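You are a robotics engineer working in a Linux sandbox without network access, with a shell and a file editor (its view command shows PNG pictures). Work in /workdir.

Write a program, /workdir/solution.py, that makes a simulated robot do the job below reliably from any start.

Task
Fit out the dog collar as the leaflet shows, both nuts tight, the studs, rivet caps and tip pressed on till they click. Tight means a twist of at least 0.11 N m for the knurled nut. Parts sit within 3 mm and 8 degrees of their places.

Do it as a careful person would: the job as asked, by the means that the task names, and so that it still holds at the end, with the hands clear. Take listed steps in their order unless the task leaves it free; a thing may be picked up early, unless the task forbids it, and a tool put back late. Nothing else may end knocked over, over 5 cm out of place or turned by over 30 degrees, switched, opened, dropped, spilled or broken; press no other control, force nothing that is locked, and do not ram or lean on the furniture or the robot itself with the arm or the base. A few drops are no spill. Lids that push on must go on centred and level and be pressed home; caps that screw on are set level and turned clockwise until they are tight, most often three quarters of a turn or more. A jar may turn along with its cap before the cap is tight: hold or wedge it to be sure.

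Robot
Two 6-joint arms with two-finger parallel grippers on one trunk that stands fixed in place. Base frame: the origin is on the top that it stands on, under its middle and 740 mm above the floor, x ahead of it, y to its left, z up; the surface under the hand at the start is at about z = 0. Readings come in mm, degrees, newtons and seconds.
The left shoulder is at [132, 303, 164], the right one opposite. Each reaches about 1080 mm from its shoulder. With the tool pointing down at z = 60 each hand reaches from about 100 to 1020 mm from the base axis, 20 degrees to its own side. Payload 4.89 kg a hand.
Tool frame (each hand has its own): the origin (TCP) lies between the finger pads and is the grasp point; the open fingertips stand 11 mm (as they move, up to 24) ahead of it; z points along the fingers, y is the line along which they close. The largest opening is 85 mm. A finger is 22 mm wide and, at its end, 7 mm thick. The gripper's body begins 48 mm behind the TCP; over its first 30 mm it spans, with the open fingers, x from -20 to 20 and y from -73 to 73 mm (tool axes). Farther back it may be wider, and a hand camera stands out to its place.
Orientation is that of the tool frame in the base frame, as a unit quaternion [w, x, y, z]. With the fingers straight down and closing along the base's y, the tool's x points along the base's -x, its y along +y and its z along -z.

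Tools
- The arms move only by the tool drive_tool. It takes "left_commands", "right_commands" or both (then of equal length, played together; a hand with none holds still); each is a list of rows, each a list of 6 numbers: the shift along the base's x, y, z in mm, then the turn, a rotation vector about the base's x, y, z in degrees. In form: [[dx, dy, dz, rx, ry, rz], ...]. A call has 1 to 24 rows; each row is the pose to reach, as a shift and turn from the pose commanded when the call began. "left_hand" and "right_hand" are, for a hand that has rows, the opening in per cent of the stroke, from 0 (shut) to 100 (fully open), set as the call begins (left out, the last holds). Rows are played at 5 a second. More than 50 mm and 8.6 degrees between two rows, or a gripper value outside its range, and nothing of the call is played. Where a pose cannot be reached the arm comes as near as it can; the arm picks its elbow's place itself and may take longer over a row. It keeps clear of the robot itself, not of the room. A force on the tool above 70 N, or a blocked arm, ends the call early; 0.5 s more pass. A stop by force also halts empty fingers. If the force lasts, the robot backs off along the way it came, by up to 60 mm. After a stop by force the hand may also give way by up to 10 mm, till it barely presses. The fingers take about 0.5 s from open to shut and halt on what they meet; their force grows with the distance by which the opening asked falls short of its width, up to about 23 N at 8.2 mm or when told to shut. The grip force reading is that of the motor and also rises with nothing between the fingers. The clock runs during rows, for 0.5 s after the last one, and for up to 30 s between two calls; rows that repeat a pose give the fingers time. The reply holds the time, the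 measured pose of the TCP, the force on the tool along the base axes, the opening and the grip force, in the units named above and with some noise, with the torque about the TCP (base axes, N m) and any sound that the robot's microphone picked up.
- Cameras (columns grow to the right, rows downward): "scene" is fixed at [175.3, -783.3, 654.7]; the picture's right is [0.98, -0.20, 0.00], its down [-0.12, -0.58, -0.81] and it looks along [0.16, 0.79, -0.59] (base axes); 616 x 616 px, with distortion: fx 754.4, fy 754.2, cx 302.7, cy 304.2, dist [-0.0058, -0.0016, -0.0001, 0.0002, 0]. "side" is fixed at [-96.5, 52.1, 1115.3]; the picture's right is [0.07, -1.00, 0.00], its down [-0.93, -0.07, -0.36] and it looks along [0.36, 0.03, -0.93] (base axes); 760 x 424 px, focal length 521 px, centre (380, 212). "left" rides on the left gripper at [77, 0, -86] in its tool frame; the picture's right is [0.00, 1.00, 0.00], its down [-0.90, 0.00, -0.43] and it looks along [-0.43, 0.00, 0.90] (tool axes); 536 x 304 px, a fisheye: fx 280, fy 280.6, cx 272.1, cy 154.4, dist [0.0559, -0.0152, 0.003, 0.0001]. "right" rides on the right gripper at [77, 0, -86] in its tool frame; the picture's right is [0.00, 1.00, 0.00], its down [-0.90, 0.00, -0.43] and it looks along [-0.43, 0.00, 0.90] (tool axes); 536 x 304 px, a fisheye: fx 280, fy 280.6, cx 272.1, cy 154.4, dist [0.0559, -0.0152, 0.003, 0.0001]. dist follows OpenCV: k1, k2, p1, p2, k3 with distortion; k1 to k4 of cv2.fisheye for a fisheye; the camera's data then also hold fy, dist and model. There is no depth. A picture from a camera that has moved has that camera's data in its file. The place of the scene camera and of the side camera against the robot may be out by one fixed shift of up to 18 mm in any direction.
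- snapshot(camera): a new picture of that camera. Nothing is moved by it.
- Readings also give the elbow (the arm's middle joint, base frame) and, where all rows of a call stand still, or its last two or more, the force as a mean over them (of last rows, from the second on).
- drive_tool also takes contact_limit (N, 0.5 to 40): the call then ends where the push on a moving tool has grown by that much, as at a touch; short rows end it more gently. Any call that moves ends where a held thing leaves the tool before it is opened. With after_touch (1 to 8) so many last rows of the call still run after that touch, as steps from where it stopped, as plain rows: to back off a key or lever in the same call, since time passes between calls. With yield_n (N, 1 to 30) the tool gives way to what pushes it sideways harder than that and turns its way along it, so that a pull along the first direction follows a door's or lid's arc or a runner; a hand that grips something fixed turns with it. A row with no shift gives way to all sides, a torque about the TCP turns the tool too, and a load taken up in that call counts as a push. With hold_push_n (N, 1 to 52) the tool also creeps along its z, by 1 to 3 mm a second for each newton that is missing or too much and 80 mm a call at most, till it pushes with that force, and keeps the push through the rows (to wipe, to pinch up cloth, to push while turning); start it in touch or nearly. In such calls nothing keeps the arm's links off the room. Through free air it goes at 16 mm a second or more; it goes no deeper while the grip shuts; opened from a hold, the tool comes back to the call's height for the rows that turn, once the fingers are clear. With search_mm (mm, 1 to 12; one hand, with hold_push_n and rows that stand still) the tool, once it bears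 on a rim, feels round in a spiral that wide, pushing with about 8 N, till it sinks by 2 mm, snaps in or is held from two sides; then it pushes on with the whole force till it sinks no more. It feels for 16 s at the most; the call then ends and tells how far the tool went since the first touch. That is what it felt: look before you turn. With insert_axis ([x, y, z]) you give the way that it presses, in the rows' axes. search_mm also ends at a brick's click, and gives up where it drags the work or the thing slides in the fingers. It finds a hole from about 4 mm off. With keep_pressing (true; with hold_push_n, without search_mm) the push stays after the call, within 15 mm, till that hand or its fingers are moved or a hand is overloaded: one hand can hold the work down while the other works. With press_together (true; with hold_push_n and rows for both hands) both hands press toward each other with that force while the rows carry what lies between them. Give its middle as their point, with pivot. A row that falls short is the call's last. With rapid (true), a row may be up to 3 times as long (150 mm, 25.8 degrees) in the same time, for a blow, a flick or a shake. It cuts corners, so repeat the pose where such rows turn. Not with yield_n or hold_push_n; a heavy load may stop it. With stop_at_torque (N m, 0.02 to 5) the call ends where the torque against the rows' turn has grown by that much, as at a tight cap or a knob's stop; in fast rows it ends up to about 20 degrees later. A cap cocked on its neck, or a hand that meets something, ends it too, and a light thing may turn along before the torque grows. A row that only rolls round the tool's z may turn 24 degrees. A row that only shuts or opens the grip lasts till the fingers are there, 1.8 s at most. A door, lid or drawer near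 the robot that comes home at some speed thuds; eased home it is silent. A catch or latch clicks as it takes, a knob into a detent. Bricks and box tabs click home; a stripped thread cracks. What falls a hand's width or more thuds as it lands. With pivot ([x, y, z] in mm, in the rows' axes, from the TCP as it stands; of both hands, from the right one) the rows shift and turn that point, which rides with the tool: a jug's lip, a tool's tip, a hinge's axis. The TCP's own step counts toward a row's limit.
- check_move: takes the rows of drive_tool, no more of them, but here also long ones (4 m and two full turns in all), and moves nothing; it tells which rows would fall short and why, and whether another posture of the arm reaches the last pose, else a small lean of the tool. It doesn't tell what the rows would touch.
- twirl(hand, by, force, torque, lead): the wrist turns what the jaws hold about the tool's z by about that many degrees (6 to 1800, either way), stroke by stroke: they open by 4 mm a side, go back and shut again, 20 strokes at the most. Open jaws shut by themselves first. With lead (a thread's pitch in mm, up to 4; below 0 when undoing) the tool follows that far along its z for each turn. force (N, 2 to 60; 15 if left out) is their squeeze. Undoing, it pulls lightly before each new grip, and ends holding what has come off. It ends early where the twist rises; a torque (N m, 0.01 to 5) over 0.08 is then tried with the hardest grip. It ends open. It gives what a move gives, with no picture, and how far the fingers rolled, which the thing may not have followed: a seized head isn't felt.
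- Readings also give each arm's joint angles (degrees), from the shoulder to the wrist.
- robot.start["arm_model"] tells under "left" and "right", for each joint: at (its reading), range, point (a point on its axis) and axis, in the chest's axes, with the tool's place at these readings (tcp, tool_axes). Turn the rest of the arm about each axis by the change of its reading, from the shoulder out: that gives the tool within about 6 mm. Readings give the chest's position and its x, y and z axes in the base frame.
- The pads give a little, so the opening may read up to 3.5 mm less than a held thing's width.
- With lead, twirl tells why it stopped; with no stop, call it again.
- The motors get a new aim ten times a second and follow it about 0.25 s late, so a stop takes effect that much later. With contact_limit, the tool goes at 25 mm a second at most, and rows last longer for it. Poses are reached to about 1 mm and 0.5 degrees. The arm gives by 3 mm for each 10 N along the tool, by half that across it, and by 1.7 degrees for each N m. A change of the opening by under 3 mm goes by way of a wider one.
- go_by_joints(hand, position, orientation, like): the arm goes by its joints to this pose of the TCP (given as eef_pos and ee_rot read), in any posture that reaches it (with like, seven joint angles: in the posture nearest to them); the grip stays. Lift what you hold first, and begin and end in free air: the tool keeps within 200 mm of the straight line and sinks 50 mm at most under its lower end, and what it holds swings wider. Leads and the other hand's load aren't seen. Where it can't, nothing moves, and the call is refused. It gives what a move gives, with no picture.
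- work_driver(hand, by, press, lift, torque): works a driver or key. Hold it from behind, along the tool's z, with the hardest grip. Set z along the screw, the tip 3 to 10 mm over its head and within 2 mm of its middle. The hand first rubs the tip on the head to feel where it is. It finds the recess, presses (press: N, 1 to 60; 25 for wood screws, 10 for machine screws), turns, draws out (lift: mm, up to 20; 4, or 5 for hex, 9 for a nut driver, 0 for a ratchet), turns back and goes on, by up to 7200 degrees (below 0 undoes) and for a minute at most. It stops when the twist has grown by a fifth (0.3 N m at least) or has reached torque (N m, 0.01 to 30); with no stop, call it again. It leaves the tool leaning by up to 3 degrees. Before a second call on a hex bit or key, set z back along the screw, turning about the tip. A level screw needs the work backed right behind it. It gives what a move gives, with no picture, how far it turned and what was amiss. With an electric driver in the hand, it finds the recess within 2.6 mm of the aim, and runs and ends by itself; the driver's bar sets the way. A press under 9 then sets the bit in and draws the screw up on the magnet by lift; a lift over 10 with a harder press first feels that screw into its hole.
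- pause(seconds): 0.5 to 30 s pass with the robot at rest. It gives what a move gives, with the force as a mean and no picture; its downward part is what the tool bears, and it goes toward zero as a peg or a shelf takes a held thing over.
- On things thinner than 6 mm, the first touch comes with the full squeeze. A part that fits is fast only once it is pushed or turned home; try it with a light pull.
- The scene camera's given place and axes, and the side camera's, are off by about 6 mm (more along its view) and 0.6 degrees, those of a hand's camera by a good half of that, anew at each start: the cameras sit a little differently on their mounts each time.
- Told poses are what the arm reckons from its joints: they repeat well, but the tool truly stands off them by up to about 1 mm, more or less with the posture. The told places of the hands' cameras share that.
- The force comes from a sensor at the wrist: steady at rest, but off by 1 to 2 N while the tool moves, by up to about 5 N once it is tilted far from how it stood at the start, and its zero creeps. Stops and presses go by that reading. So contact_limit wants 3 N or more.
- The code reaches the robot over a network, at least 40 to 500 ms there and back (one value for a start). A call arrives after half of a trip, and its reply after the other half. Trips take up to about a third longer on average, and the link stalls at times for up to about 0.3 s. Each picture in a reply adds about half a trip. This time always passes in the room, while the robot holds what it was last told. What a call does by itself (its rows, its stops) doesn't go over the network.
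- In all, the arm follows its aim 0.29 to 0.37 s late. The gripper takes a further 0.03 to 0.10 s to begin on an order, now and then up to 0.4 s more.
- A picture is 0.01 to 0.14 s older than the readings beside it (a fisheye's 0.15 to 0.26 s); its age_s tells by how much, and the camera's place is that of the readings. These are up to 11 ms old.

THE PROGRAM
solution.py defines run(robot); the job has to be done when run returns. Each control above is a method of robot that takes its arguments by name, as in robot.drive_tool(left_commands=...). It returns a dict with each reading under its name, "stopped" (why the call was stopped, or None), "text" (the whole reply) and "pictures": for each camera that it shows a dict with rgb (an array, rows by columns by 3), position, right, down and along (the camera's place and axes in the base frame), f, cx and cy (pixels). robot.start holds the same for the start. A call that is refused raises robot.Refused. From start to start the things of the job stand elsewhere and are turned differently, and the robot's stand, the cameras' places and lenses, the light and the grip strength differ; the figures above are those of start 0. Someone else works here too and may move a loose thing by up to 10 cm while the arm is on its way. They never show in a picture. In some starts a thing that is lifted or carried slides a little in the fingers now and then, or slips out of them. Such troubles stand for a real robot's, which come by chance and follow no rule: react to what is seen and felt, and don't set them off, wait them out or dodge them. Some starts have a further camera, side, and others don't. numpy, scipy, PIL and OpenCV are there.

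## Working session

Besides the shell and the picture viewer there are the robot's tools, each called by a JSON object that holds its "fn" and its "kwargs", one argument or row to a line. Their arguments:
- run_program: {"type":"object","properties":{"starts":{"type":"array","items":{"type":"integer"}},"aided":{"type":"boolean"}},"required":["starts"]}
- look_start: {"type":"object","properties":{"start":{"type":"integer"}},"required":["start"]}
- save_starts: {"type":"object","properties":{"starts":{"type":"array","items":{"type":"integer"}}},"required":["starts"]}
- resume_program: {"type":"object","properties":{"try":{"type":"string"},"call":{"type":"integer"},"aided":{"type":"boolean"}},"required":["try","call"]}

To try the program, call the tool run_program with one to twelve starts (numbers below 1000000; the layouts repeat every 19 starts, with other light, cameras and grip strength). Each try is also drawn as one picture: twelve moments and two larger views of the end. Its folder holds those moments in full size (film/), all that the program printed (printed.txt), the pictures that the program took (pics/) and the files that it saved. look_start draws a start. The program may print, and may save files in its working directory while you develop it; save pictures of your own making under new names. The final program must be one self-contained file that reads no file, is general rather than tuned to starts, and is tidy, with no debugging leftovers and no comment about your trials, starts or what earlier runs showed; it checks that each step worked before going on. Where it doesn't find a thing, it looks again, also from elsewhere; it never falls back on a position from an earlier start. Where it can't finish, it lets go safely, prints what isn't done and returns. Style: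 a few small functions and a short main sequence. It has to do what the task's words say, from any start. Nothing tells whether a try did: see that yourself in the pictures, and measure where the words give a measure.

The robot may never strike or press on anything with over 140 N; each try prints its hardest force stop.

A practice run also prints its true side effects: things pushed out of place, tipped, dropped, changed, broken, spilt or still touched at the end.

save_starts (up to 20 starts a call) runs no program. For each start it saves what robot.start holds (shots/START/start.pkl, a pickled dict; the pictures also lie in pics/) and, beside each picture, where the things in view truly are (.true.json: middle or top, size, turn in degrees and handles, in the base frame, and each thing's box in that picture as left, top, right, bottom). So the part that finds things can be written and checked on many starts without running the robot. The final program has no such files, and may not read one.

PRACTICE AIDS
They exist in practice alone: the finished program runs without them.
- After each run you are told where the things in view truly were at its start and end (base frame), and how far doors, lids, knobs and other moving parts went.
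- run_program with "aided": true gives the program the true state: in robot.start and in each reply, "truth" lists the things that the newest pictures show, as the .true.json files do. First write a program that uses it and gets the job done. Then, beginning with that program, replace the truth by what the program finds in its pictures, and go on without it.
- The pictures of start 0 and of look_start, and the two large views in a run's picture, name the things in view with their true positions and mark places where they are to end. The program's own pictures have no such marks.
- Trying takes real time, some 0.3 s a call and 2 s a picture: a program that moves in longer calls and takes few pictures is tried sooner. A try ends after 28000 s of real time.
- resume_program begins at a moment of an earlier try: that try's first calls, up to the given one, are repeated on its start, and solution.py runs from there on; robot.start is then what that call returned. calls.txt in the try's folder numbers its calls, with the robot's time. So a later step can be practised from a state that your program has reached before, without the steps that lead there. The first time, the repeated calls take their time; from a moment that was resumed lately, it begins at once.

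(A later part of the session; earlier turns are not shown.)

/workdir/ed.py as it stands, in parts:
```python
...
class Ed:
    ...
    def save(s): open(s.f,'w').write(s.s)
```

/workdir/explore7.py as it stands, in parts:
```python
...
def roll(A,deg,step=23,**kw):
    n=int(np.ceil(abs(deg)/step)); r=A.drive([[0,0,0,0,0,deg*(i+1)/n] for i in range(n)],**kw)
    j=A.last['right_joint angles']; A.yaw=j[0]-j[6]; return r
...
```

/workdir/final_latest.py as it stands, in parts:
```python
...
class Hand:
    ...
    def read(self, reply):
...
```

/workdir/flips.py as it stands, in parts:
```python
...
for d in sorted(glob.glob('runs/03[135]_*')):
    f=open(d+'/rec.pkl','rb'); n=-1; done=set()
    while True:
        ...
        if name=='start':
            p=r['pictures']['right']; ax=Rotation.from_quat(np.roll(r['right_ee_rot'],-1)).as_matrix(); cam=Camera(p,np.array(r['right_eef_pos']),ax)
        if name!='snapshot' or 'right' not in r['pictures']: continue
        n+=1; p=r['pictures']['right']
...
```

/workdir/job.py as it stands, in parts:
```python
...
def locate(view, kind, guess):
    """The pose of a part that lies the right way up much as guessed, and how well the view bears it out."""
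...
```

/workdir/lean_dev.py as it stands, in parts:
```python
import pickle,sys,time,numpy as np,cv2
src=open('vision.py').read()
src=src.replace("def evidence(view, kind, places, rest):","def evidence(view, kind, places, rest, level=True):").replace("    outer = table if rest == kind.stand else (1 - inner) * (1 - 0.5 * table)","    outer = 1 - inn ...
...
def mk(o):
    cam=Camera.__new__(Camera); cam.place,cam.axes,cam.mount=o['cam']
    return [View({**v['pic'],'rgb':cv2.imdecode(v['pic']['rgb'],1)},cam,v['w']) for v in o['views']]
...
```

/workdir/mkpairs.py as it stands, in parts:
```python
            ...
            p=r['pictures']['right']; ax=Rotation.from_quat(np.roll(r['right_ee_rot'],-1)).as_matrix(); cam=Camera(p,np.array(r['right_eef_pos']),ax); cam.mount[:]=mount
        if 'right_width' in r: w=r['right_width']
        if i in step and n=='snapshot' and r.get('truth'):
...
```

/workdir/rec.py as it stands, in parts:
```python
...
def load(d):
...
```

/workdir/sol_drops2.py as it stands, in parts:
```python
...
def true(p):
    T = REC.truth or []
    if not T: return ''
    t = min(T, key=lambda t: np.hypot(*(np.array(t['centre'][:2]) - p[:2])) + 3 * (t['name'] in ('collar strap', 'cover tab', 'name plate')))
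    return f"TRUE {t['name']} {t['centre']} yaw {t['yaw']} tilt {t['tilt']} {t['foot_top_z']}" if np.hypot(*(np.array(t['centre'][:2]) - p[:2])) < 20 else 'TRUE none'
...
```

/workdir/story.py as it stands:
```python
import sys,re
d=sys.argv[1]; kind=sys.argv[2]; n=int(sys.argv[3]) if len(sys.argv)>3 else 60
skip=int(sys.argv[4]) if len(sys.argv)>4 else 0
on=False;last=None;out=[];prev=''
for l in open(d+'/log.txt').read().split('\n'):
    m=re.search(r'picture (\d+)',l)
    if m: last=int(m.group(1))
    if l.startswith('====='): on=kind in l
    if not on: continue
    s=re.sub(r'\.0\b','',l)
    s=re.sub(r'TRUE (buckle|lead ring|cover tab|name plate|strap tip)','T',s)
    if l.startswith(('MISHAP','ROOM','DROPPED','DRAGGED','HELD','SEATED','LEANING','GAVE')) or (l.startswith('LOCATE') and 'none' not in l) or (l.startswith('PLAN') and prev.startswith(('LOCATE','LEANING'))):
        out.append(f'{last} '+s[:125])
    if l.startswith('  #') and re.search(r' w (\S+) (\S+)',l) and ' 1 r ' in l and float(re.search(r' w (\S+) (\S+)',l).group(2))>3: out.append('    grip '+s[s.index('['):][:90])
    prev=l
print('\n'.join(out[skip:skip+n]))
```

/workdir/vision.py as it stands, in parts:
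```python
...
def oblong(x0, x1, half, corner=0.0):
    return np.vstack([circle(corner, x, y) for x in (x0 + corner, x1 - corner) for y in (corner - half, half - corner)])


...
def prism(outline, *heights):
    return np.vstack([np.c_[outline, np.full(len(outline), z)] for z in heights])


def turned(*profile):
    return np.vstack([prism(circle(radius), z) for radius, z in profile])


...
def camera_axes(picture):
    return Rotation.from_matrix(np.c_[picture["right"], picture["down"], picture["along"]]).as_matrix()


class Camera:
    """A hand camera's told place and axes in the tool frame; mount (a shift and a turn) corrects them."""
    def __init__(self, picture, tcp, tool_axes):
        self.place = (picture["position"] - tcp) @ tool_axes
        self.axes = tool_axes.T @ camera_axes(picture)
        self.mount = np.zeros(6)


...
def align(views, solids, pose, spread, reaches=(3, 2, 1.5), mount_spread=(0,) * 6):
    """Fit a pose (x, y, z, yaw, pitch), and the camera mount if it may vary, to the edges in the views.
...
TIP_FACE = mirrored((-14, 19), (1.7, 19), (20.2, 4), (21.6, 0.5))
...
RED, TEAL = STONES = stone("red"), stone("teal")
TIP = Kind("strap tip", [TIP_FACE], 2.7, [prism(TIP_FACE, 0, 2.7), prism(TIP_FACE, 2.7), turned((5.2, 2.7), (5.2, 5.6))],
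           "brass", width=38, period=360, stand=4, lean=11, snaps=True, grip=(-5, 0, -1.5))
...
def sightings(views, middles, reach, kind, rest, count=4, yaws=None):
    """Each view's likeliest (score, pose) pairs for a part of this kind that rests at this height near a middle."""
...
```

View /workdir/v/a.png

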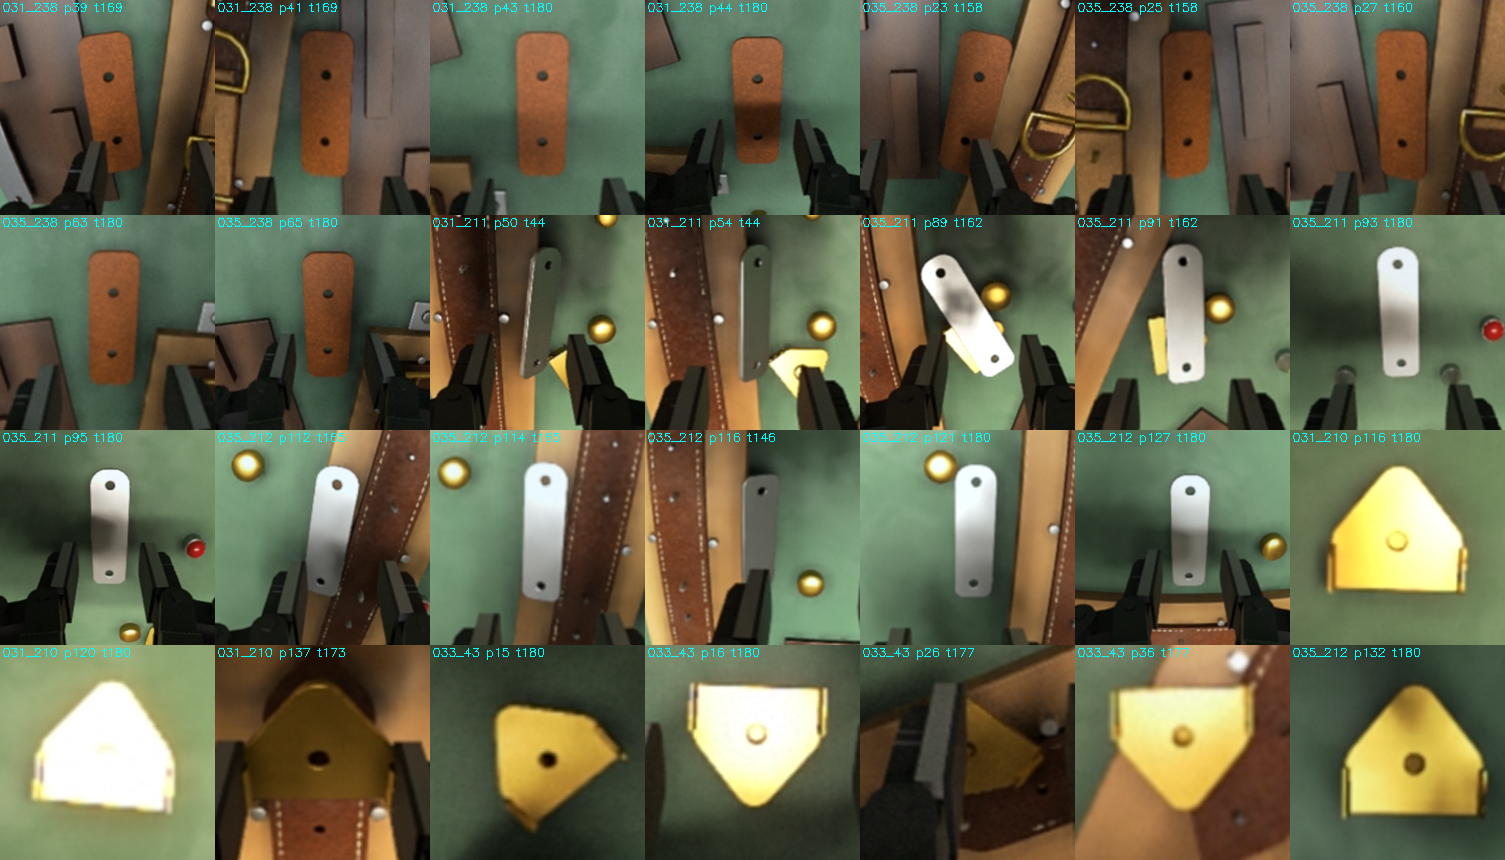

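```bash
cd /workdir
cat > mktips.py <<'E'
import glob,pickle,sys,numpy as np,cv2
exec(open('vision.py').read())
out=[]
for d in sorted(glob.glob('runs/02[2-8]_*')+glob.glob('runs/03[013-9]_*')+glob.glob('runs/04*')):
    try: L=open(d+'/log.txt').read().split('\n'); f=open(d+'/rec.pkl','rb')
    except: continue
    c=[l for l in L if l.startswith('CALIB')]
    if not c or not any(l.startswith('LOCATE strap tip') for l in L): continue
    mount=np.array(eval(c[-1][c[-1].rindex('['):])); n=-1
    while True:
        try: name,kw,r=pickle.load(f)
        except Exception: break
        if name=='start':
            p=r['pictures']['right']; ax=Rotation.from_quat(np.roll(r['right_ee_rot'],-1)).as_matrix(); cam=Camera(p,np.array(r['right_eef_pos']),ax)
        if 'right_width' in r: w=r['right_width']; gf=r['right_grasp_force']
        if name!='snapshot' or 'right' not in r['pictures']: continue
        n+=1; p=r['pictures']['right']
        for t in r.get('truth') or []:
            if t['name']=='strap tip' and t['centre'][2]<8 and gf<5 and (t['tilt']==11 or t['tilt']>160):
                ax=camera_axes(p)@cam.axes.T; tcp=np.array(p['position'])-ax@cam.place; q=(np.array(t['centre'])-tcp)@ax
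                if np.hypot(*q[:2])<22 and 35<q[2]<60: out.append(dict(run=d[5:],n=n,cam=(cam.place,cam.axes,mount),views=[dict(pic=p,w=w)],t=t))
pickle.dump(out,open('tips.pkl','wb')); print(len(out),sum(o['t']['tilt']>90 for o in out))
E
python3 mktips.py; cat > tip_dev.py <<'E'
from lean_dev import *
P=pickle.load(open('tips.pkl','rb')); R=[]
FL=[prism(TIP_FACE,2.9,5.6),prism(TIP_FACE,5.6)]
FLANGES=[prism(oblong(-14,1.7,0.9)+(0,y),5.6,12) for y in (-18.1,18.1)]
HOLE=[turned((2.4,5.6))]
for o in P:
    t=o['t']; V=mk(o)[0]; c=np.array(t['centre'],float)
    s,g=sightings([V],[c],15,TIP,4,1)[0]
    pose,share=locate(V,TIP,g)
    dome=align([V],TIP.solids[2:],pose,[.7,.7,0,0,0],(2,1.5))[1]
    fp,fs=max((align([V],FL+FLANGES+HOLE,np.r_[pose[:2]+sh*V.tool_axes[:2,0],0,pose[3],0],[2,2,0,4,3]) for sh in (0,-2,2)),key=lambda f:f[1])
    hole=align([V],HOLE,fp,[.7,.7,0,0,0],(2,1.5))[1]
    pp,ps=align([V],TIP.solids[:2],pose,[2,2,0,3,10])
    R.append((t['tilt']>90,share,fs,dome,hole,pp[4]))
R=np.array(R); np.save('tipR.npy',R)
for f in (0,1):
    r=R[R[:,0]==f]; print('flipped' if f else 'normal',len(r))
    for nm,x in dict(share=r[:,1],fs=r[:,2],diff=r[:,2]-r[:,1],dome=r[:,3],hole=r[:,4],hd=r[:,4]-r[:,3],pitch=r[:,5]).items(): print(' ',nm,np.percentile(x,[0,5,25,50,75,95,100]).round(2))
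E
python3 tip_dev.py
```

```text
329 55Traceback (most recent call last):
  File "/workdir/tip_dev.py", line 9, in <module>
    pose,share=locate(V,TIP,g)
               ^^^^^^
NameError: name 'locate' is not defined. Did you mean: 'locals'?
```

```bash
cd /workdir && sed -i "1a exec(open('motion.py').read()); exec(open('job.py').read().replace('note(','(lambda *a:0)('))\nimport lean_dev; lean_dev.K={k.name:k for k in PARTS}" tip_dev.py && python3 tip_dev.py
```

```text
normal 274
  share [0.56 0.61 0.7  0.78 0.89 0.94 0.99]
  fs [0.32 0.34 0.37 0.41 0.48 0.55 0.61]
  diff [-0.59 -0.48 -0.42 -0.37 -0.31 -0.2  -0.11]
  dome [0.27 0.36 0.48 0.63 0.73 0.99 1.  ]
  hole [0.04 0.12 0.4  0.6  0.8  0.93 0.97]
  hd [-0.82 -0.57 -0.26  0.02  0.17  0.32  0.48]
  pitch [ 7.08  8.46 10.08 10.73 11.33 13.5  15.32]
flipped 55
  share [0.28 0.31 0.35 0.37 0.4  0.5  0.74]
  fs [0.53 0.54 0.58 0.6  0.64 0.7  0.77]
  diff [-0.04  0.16  0.2   0.23  0.26  0.29  0.31]
  dome [0.01 0.01 0.03 0.05 0.11 0.23 0.33]
  hole [0.62 0.67 0.9  0.94 0.97 0.98 0.98]
  hd [0.33 0.48 0.81 0.89 0.93 0.97 0.97]
  pitch [-1.36 -0.99  7.47  8.9   9.94 11.53 13.6 ]
```

```bash
cd /workdir && cat > moved.py <<'E'
import glob,pickle,sys,numpy as np
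d=sys.argv[1]; f=open(d+'/rec.pkl','rb'); n=-1; last=None
while True:
    try: name,kw,r=pickle.load(f)
    except Exception: break
    if name=='snapshot': n+=1
    for t in r.get('truth') or []:
        if t['name']==sys.argv[2]:
            v=(*t['centre'],t['yaw'],t['tilt'])
            if v!=last: print(n,v)
            last=v
E
python3 moved.py runs/035_start238 "lead ring"; python3 story.py runs/035_start238 "cover tab" 70 3 | grep -v "grip \[" | cut -c1-150 | head -42; python3 - <<'E'
import json,glob
for s in range(19):
    for f in glob.glob(f'/workdir/shots/{s}/pics/*scene*.true.json')+glob.glob(f'/workdir/shots/{s}/*scene*.true.json'):
        T=json.load(open(f)); T=T if isinstance(T,list) else T.get('things',T)
        print(s,[(t['name'][:7],[int(x) for x in t['centre']],[int(x) for x in t['size']]) for t in T if t['name'] in('leaflet','pattern card')],[int(t['centre'][0]) for t in T if t['name']=='collar strap']); break
E
```

```text
-1 (258.0, 135.0, 16.0, -77.0, 0)
18 (259.0, 134.0, 16.0, -78.0, 1)
18 (258.0, 134.0, 31.0, -78.0, 1)
18 (395.0, 79.0, 45.0, -89.0, 1)
19 (396.0, 79.0, 32.0, -89.0, 1)
19 (395.0, 79.0, 20.0, -89.0, 1)
19 (395.0, 79.0, 20.0, -89.0, 0)
28 (387.0, 79.0, 32.0, -91.0, 52)
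28 (382.0, 79.0, 20.0, -88.0, 15)
28 (386.0, 79.0, 29.0, -91.0, 48)
28 (392.0, 79.0, 20.0, -91.0, 0)
75 (392.0, 79.0, 19.0, -91.0, 0)
75 (392.0, 79.0, 20.0, -92.0, 0)
79 (392.0, 79.0, 20.0, -91.0, 0)
79 (391.0, 78.0, 20.0, -92.0, 0)
22 MISHAP slipped on purpose
23 DROPPED cover tab [315.6, 74.3, 71.9] [342, 85, 9] tilt 158 uv [-135, -54]
26 LEANING cover tab 0.71 [343.55, 85.43, 5.45, -85.15, -2.02, 21.48] T [342, 85, 9] yaw -85 tilt 158 [0, 19]
26 PLAN [340.54, 125.26, 23.7, 94.85, 0] w31 a40 t0 cost 234.78
26 DRAGGED [343.55, 85.43, 5.45, -85.15, -2.02, 21.48] [328.33, 264.78] [343.26, 89.52, 63.68, 94.85, 0]
26 MISHAP the cover tab was missed
28 LEANING cover tab 0.62 [341.98, 88.06, 6.87, 96.1, -0.1, -22.79] T [340, 88, 9] yaw -84 tilt 160 [0, 19]
28 PLAN [342.36, 88.11, 23.7, -83.9, 0] w31 a0 t0 cost 255.8
28 DRAGGED [341.98, 88.06, 6.87, 96.1, -0.1, -22.79] [323.71, 259.09] [338.36, 120.15, 56.05, -83.9, 0]
28 MISHAP the cover tab was missed
30 LEANING cover tab 0.43 [333.19, 107.18, 6.39, 98.72, -33.82, -2.72] TRUE none
30 PLAN [330.64, 124.16, 39.49, -81.28, 0] w31 a-20 t0 cost 35.57
30 MISHAP the cover tab was missed
32 LEANING cover tab 0.85 [335.75, 86.4, 1.88, 95.16, 2.61, 8.91] T [336, 86, 5] yaw -85 tilt 172 [0, 11]
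32 PLAN [332.01, 126.14, 23.7, 95.16, 0] w31 a40 t0 cost 251.45
32 DRAGGED [335.75, 86.4, 1.88, 95.16, 2.61, 8.91] [320.27, 257.7] [327.45, 172.85, 49.23, 95.16, 0]
32 MISHAP the cover tab was missed
34 LEANING cover tab 0.3 [330.93, 145.94, 17.89, -75.92, 51.55, 10.48] TRUE none
45 LEANING cover tab 0.69 [335.85, 94.43, 3.09, 95.06, 0.2, 12.01] T [336, 94, 5] yaw -86 tilt 173 [0, 11]
45 PLAN [332.12, 134.25, 23.7, -84.94, 0] w31 a-40 t0 cost 230.86
45 DRAGGED [335.85, 94.43, 3.09, 95.06, 0.2, 12.01] [321.74, 253.81] [335.81, 101.96, 57.34, -84.94, 0]
45 MISHAP the cover tab was missed
47 LEANING cover tab 0.7 [335.84, 95.62, 2.99, 95.24, 0.32, 11.3] T [336, 95, 5] yaw -85 tilt 173 [0, 11]
47 PLAN [335.65, 95.6, 23.7, -84.76, 0] w31 a0 t0 cost 251.43
47 DRAGGED [335.84, 95.62, 2.99, 95.24, 0.32, 11.3] [321.23, 254.95] [325.4, 210.48, 49.22, -84.76, 0]
47 MISHAP the cover tab was missed
49 LEANING cover tab 0.17 [353.78, 194.51, 24.61, -110.53, -31.82, -22.69] TRUE none
60 LEANING cover tab 0.76 [335.3, 105.42, 2.09, 94.19, 2.01, 9.05] T [336, 105, 5] yaw -86 tilt 173 [0, 10]
60 PLAN [332.22, 145.24, 23.7, -85.81, 0] w31 a-40 t0 cost 202.97
60 DRAGGED [335.3, 105.42, 2.09, 94.19, 2.01, 9.05] [324.18, 257.01] [333.54, 121.15, 56.97, -85.81, 0]
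60 MISHAP the cover tab was missed
62 LEANING cover tab 0.74 [336.35, 109.32, 2.08, 95.21, 1.01, 10.16] T [337, 110, 5] yaw -86 tilt 174 [0, 10]
62 PLAN [336.17, 109.29, 23.7, -84.79, 0] w31 a0 t0 cost 248.64
62 DRAGGED [336.35, 109.32, 2.08, 95.21, 1.01, 10.16] [322.91, 256.71] [322.99, 256.84, 52.4, -84.79, 0]
62 MISHAP the cover tab was missed
64 LEANING cover tab 0.82 [327.47, 236.29, -2.71, -85.22, 0.6, 3.51] T [326, 236, 3] yaw -86 tilt 180 [0, 5]
64 PLAN [327.47, 236.29, 23.7, -85.22, 0] w31 a0 t0 cost 20.63
65 LOCATE cover tab 0.88 [326.76, 237.02, 0, -85.42, 0] T [326, 236, 3] yaw -86 tilt 180 [0, 5]
65 DRAGGED [326.76, 237.02, 0, -85.42, 0] [324.2, 268.92] [324.25, 268.98, 51.9, -85.42, 0]
65 MISHAP the cover tab was missed
67 LEANING cover tab 0.94 [322.91, 267.02, -0.42, 94.56, 1.87, 2.62] T [323, 267, 3] yaw -85 tilt 180 [0, 5]
67 PLAN [322.91, 267.02, 23.7, 94.56, 0] w31 a0 t0 cost 0.39
0 [] [345]
1 [('leaflet', [533, -274, 133], [420, 193, 265])] []
2 [('leaflet', [567, -381, 133], [420, 193, 265])] []
3 [('leaflet', [581, -283, 133], [420, 193, 265])] []
4 [('leaflet', [615, -460, 133], [420, 193, 265])] []
5 [('pattern', [506, 193, 76], [360, 128, 153])] []
6 [('pattern', [646, -139, 76], [360, 128, 153])] []
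7 [('leaflet', [596, -462, 133], [420, 193, 265])] []
8 [] []
9 [('pattern', [594, 620, 76], [360, 128, 153])] []
10 [('leaflet', [602, -353, 133], [420, 193, 265])] []
11 [('pattern', [594, 570, 76], [360, 128, 153])] []
12 [('leaflet', [618, -333, 133], [420, 193, 265])] []
13 [('pattern', [494, 620, 76], [360, 128, 153])] []
14 [('leaflet', [535, -313, 133], [420, 193, 265])] []
15 [('leaflet', [582, -478, 133], [420, 193, 265])] []
16 [('leaflet', [623, -309, 133], [420, 193, 265])] []
17 [('pattern', [610, 62, 76], [360, 128, 153])] []
18 [('leaflet', [518, -184, 133], [420, 193, 265])] []
```

```bash
cd /workdir && ls && wc -l vision.py motion.py job.py debug.py && cat final.sh build.sh
```

```text
__pycache__
ba.pkl
ba.py
ba2.pkl
base.py
bench.py
build.sh
cam.py
data.py
debug.py
dr.sh
drops.py
drops2.py
e1.py
e2.py
e3.py
e4.py
ed.py
exp1.py
exp2.py
explore1.py
explore10.py
explore2.py
explore3.py
explore4.py
explore5.py
explore6.py
explore7.py
explore8.py
explore9.py
fail.py
final.sh
final_latest.py
flips.py
job.py
job_v1.py
job_v2.py
job_v3.py
job_v4.py
job_v5.py
job_v6.py
job_v7.py
job_v8.py
lean_dev.py
lean_fn.py
lean_neg.py
misses.py
mknov.py
mkpairs.py
mkset.py
mktips.py
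motion.py
motion_v2.py
motion_v3.py
motion_v4.py
motion_v6.py
motion_v7.py
motion_v8.py
mounts.pkl
moved.py
only.py
pairs.pkl
pics
post.pkl
rec.py
runs
seq.py
set.pkl
set_lying.pkl
set_nov.pkl
shapefit.py
shots
slips.py
sol_drops2.py
solution.py
start0
story.py
summ.py
t1.py
t2.py
t3.py
t4.py
t5.py
t6.py
t7.py
t8.py
t_cal.py
t_cam.py
t_close.py
t_close2.py
t_close3.py
t_find.py
t_held.py
t_id.py
t_lay.py
t_mem.py
t_nov.py
t_nov2.py
t_nov3.py
t_parts.py
t_room.py
t_show.py
t_show2.py
t_strap.py
t_strap2.py
t_survey.py
t_w.py
t_wire.py
t_wire2.py
tile.py
tipR.npy
tip_dev.py
tips.pkl
tray.py
v
vision.py
vision_v2.py
vision_v3.py
vision_v4.py
vision_v5.py
vision_v6.py
vision_v7.py
vision_v8.py
vt.py
  427 vision.py
  106 motion.py
  736 job.py
   44 debug.py
 1313 total
#!/bin/sh
# final build: no dev lines
cd /workdir
grep -v '# dev' job.py > /tmp/job_final.py
./build.sh vision.py motion.py /tmp/job_final.py && cp solution.py final_latest.py
python3 -m pyflakes solution.py 2>/dev/null; grep -n "note(\|true(\|dropped(" solution.py
#!/bin/sh
# usage: build.sh parts...  -> solution.py
for f in "$@"; do cat $f; echo; echo; done | cat -s | python3 -c "
import sys,re
s=sys.stdin.read()
s=re.sub(r'\n\n(?=(def |class |@dataclass))', '\n\n\n', s)
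open('/workdir/solution.py','w').write(s.rstrip()+'\n')"
python3 -m py_compile /workdir/solution.py && wc -l /workdir/solution.py
```

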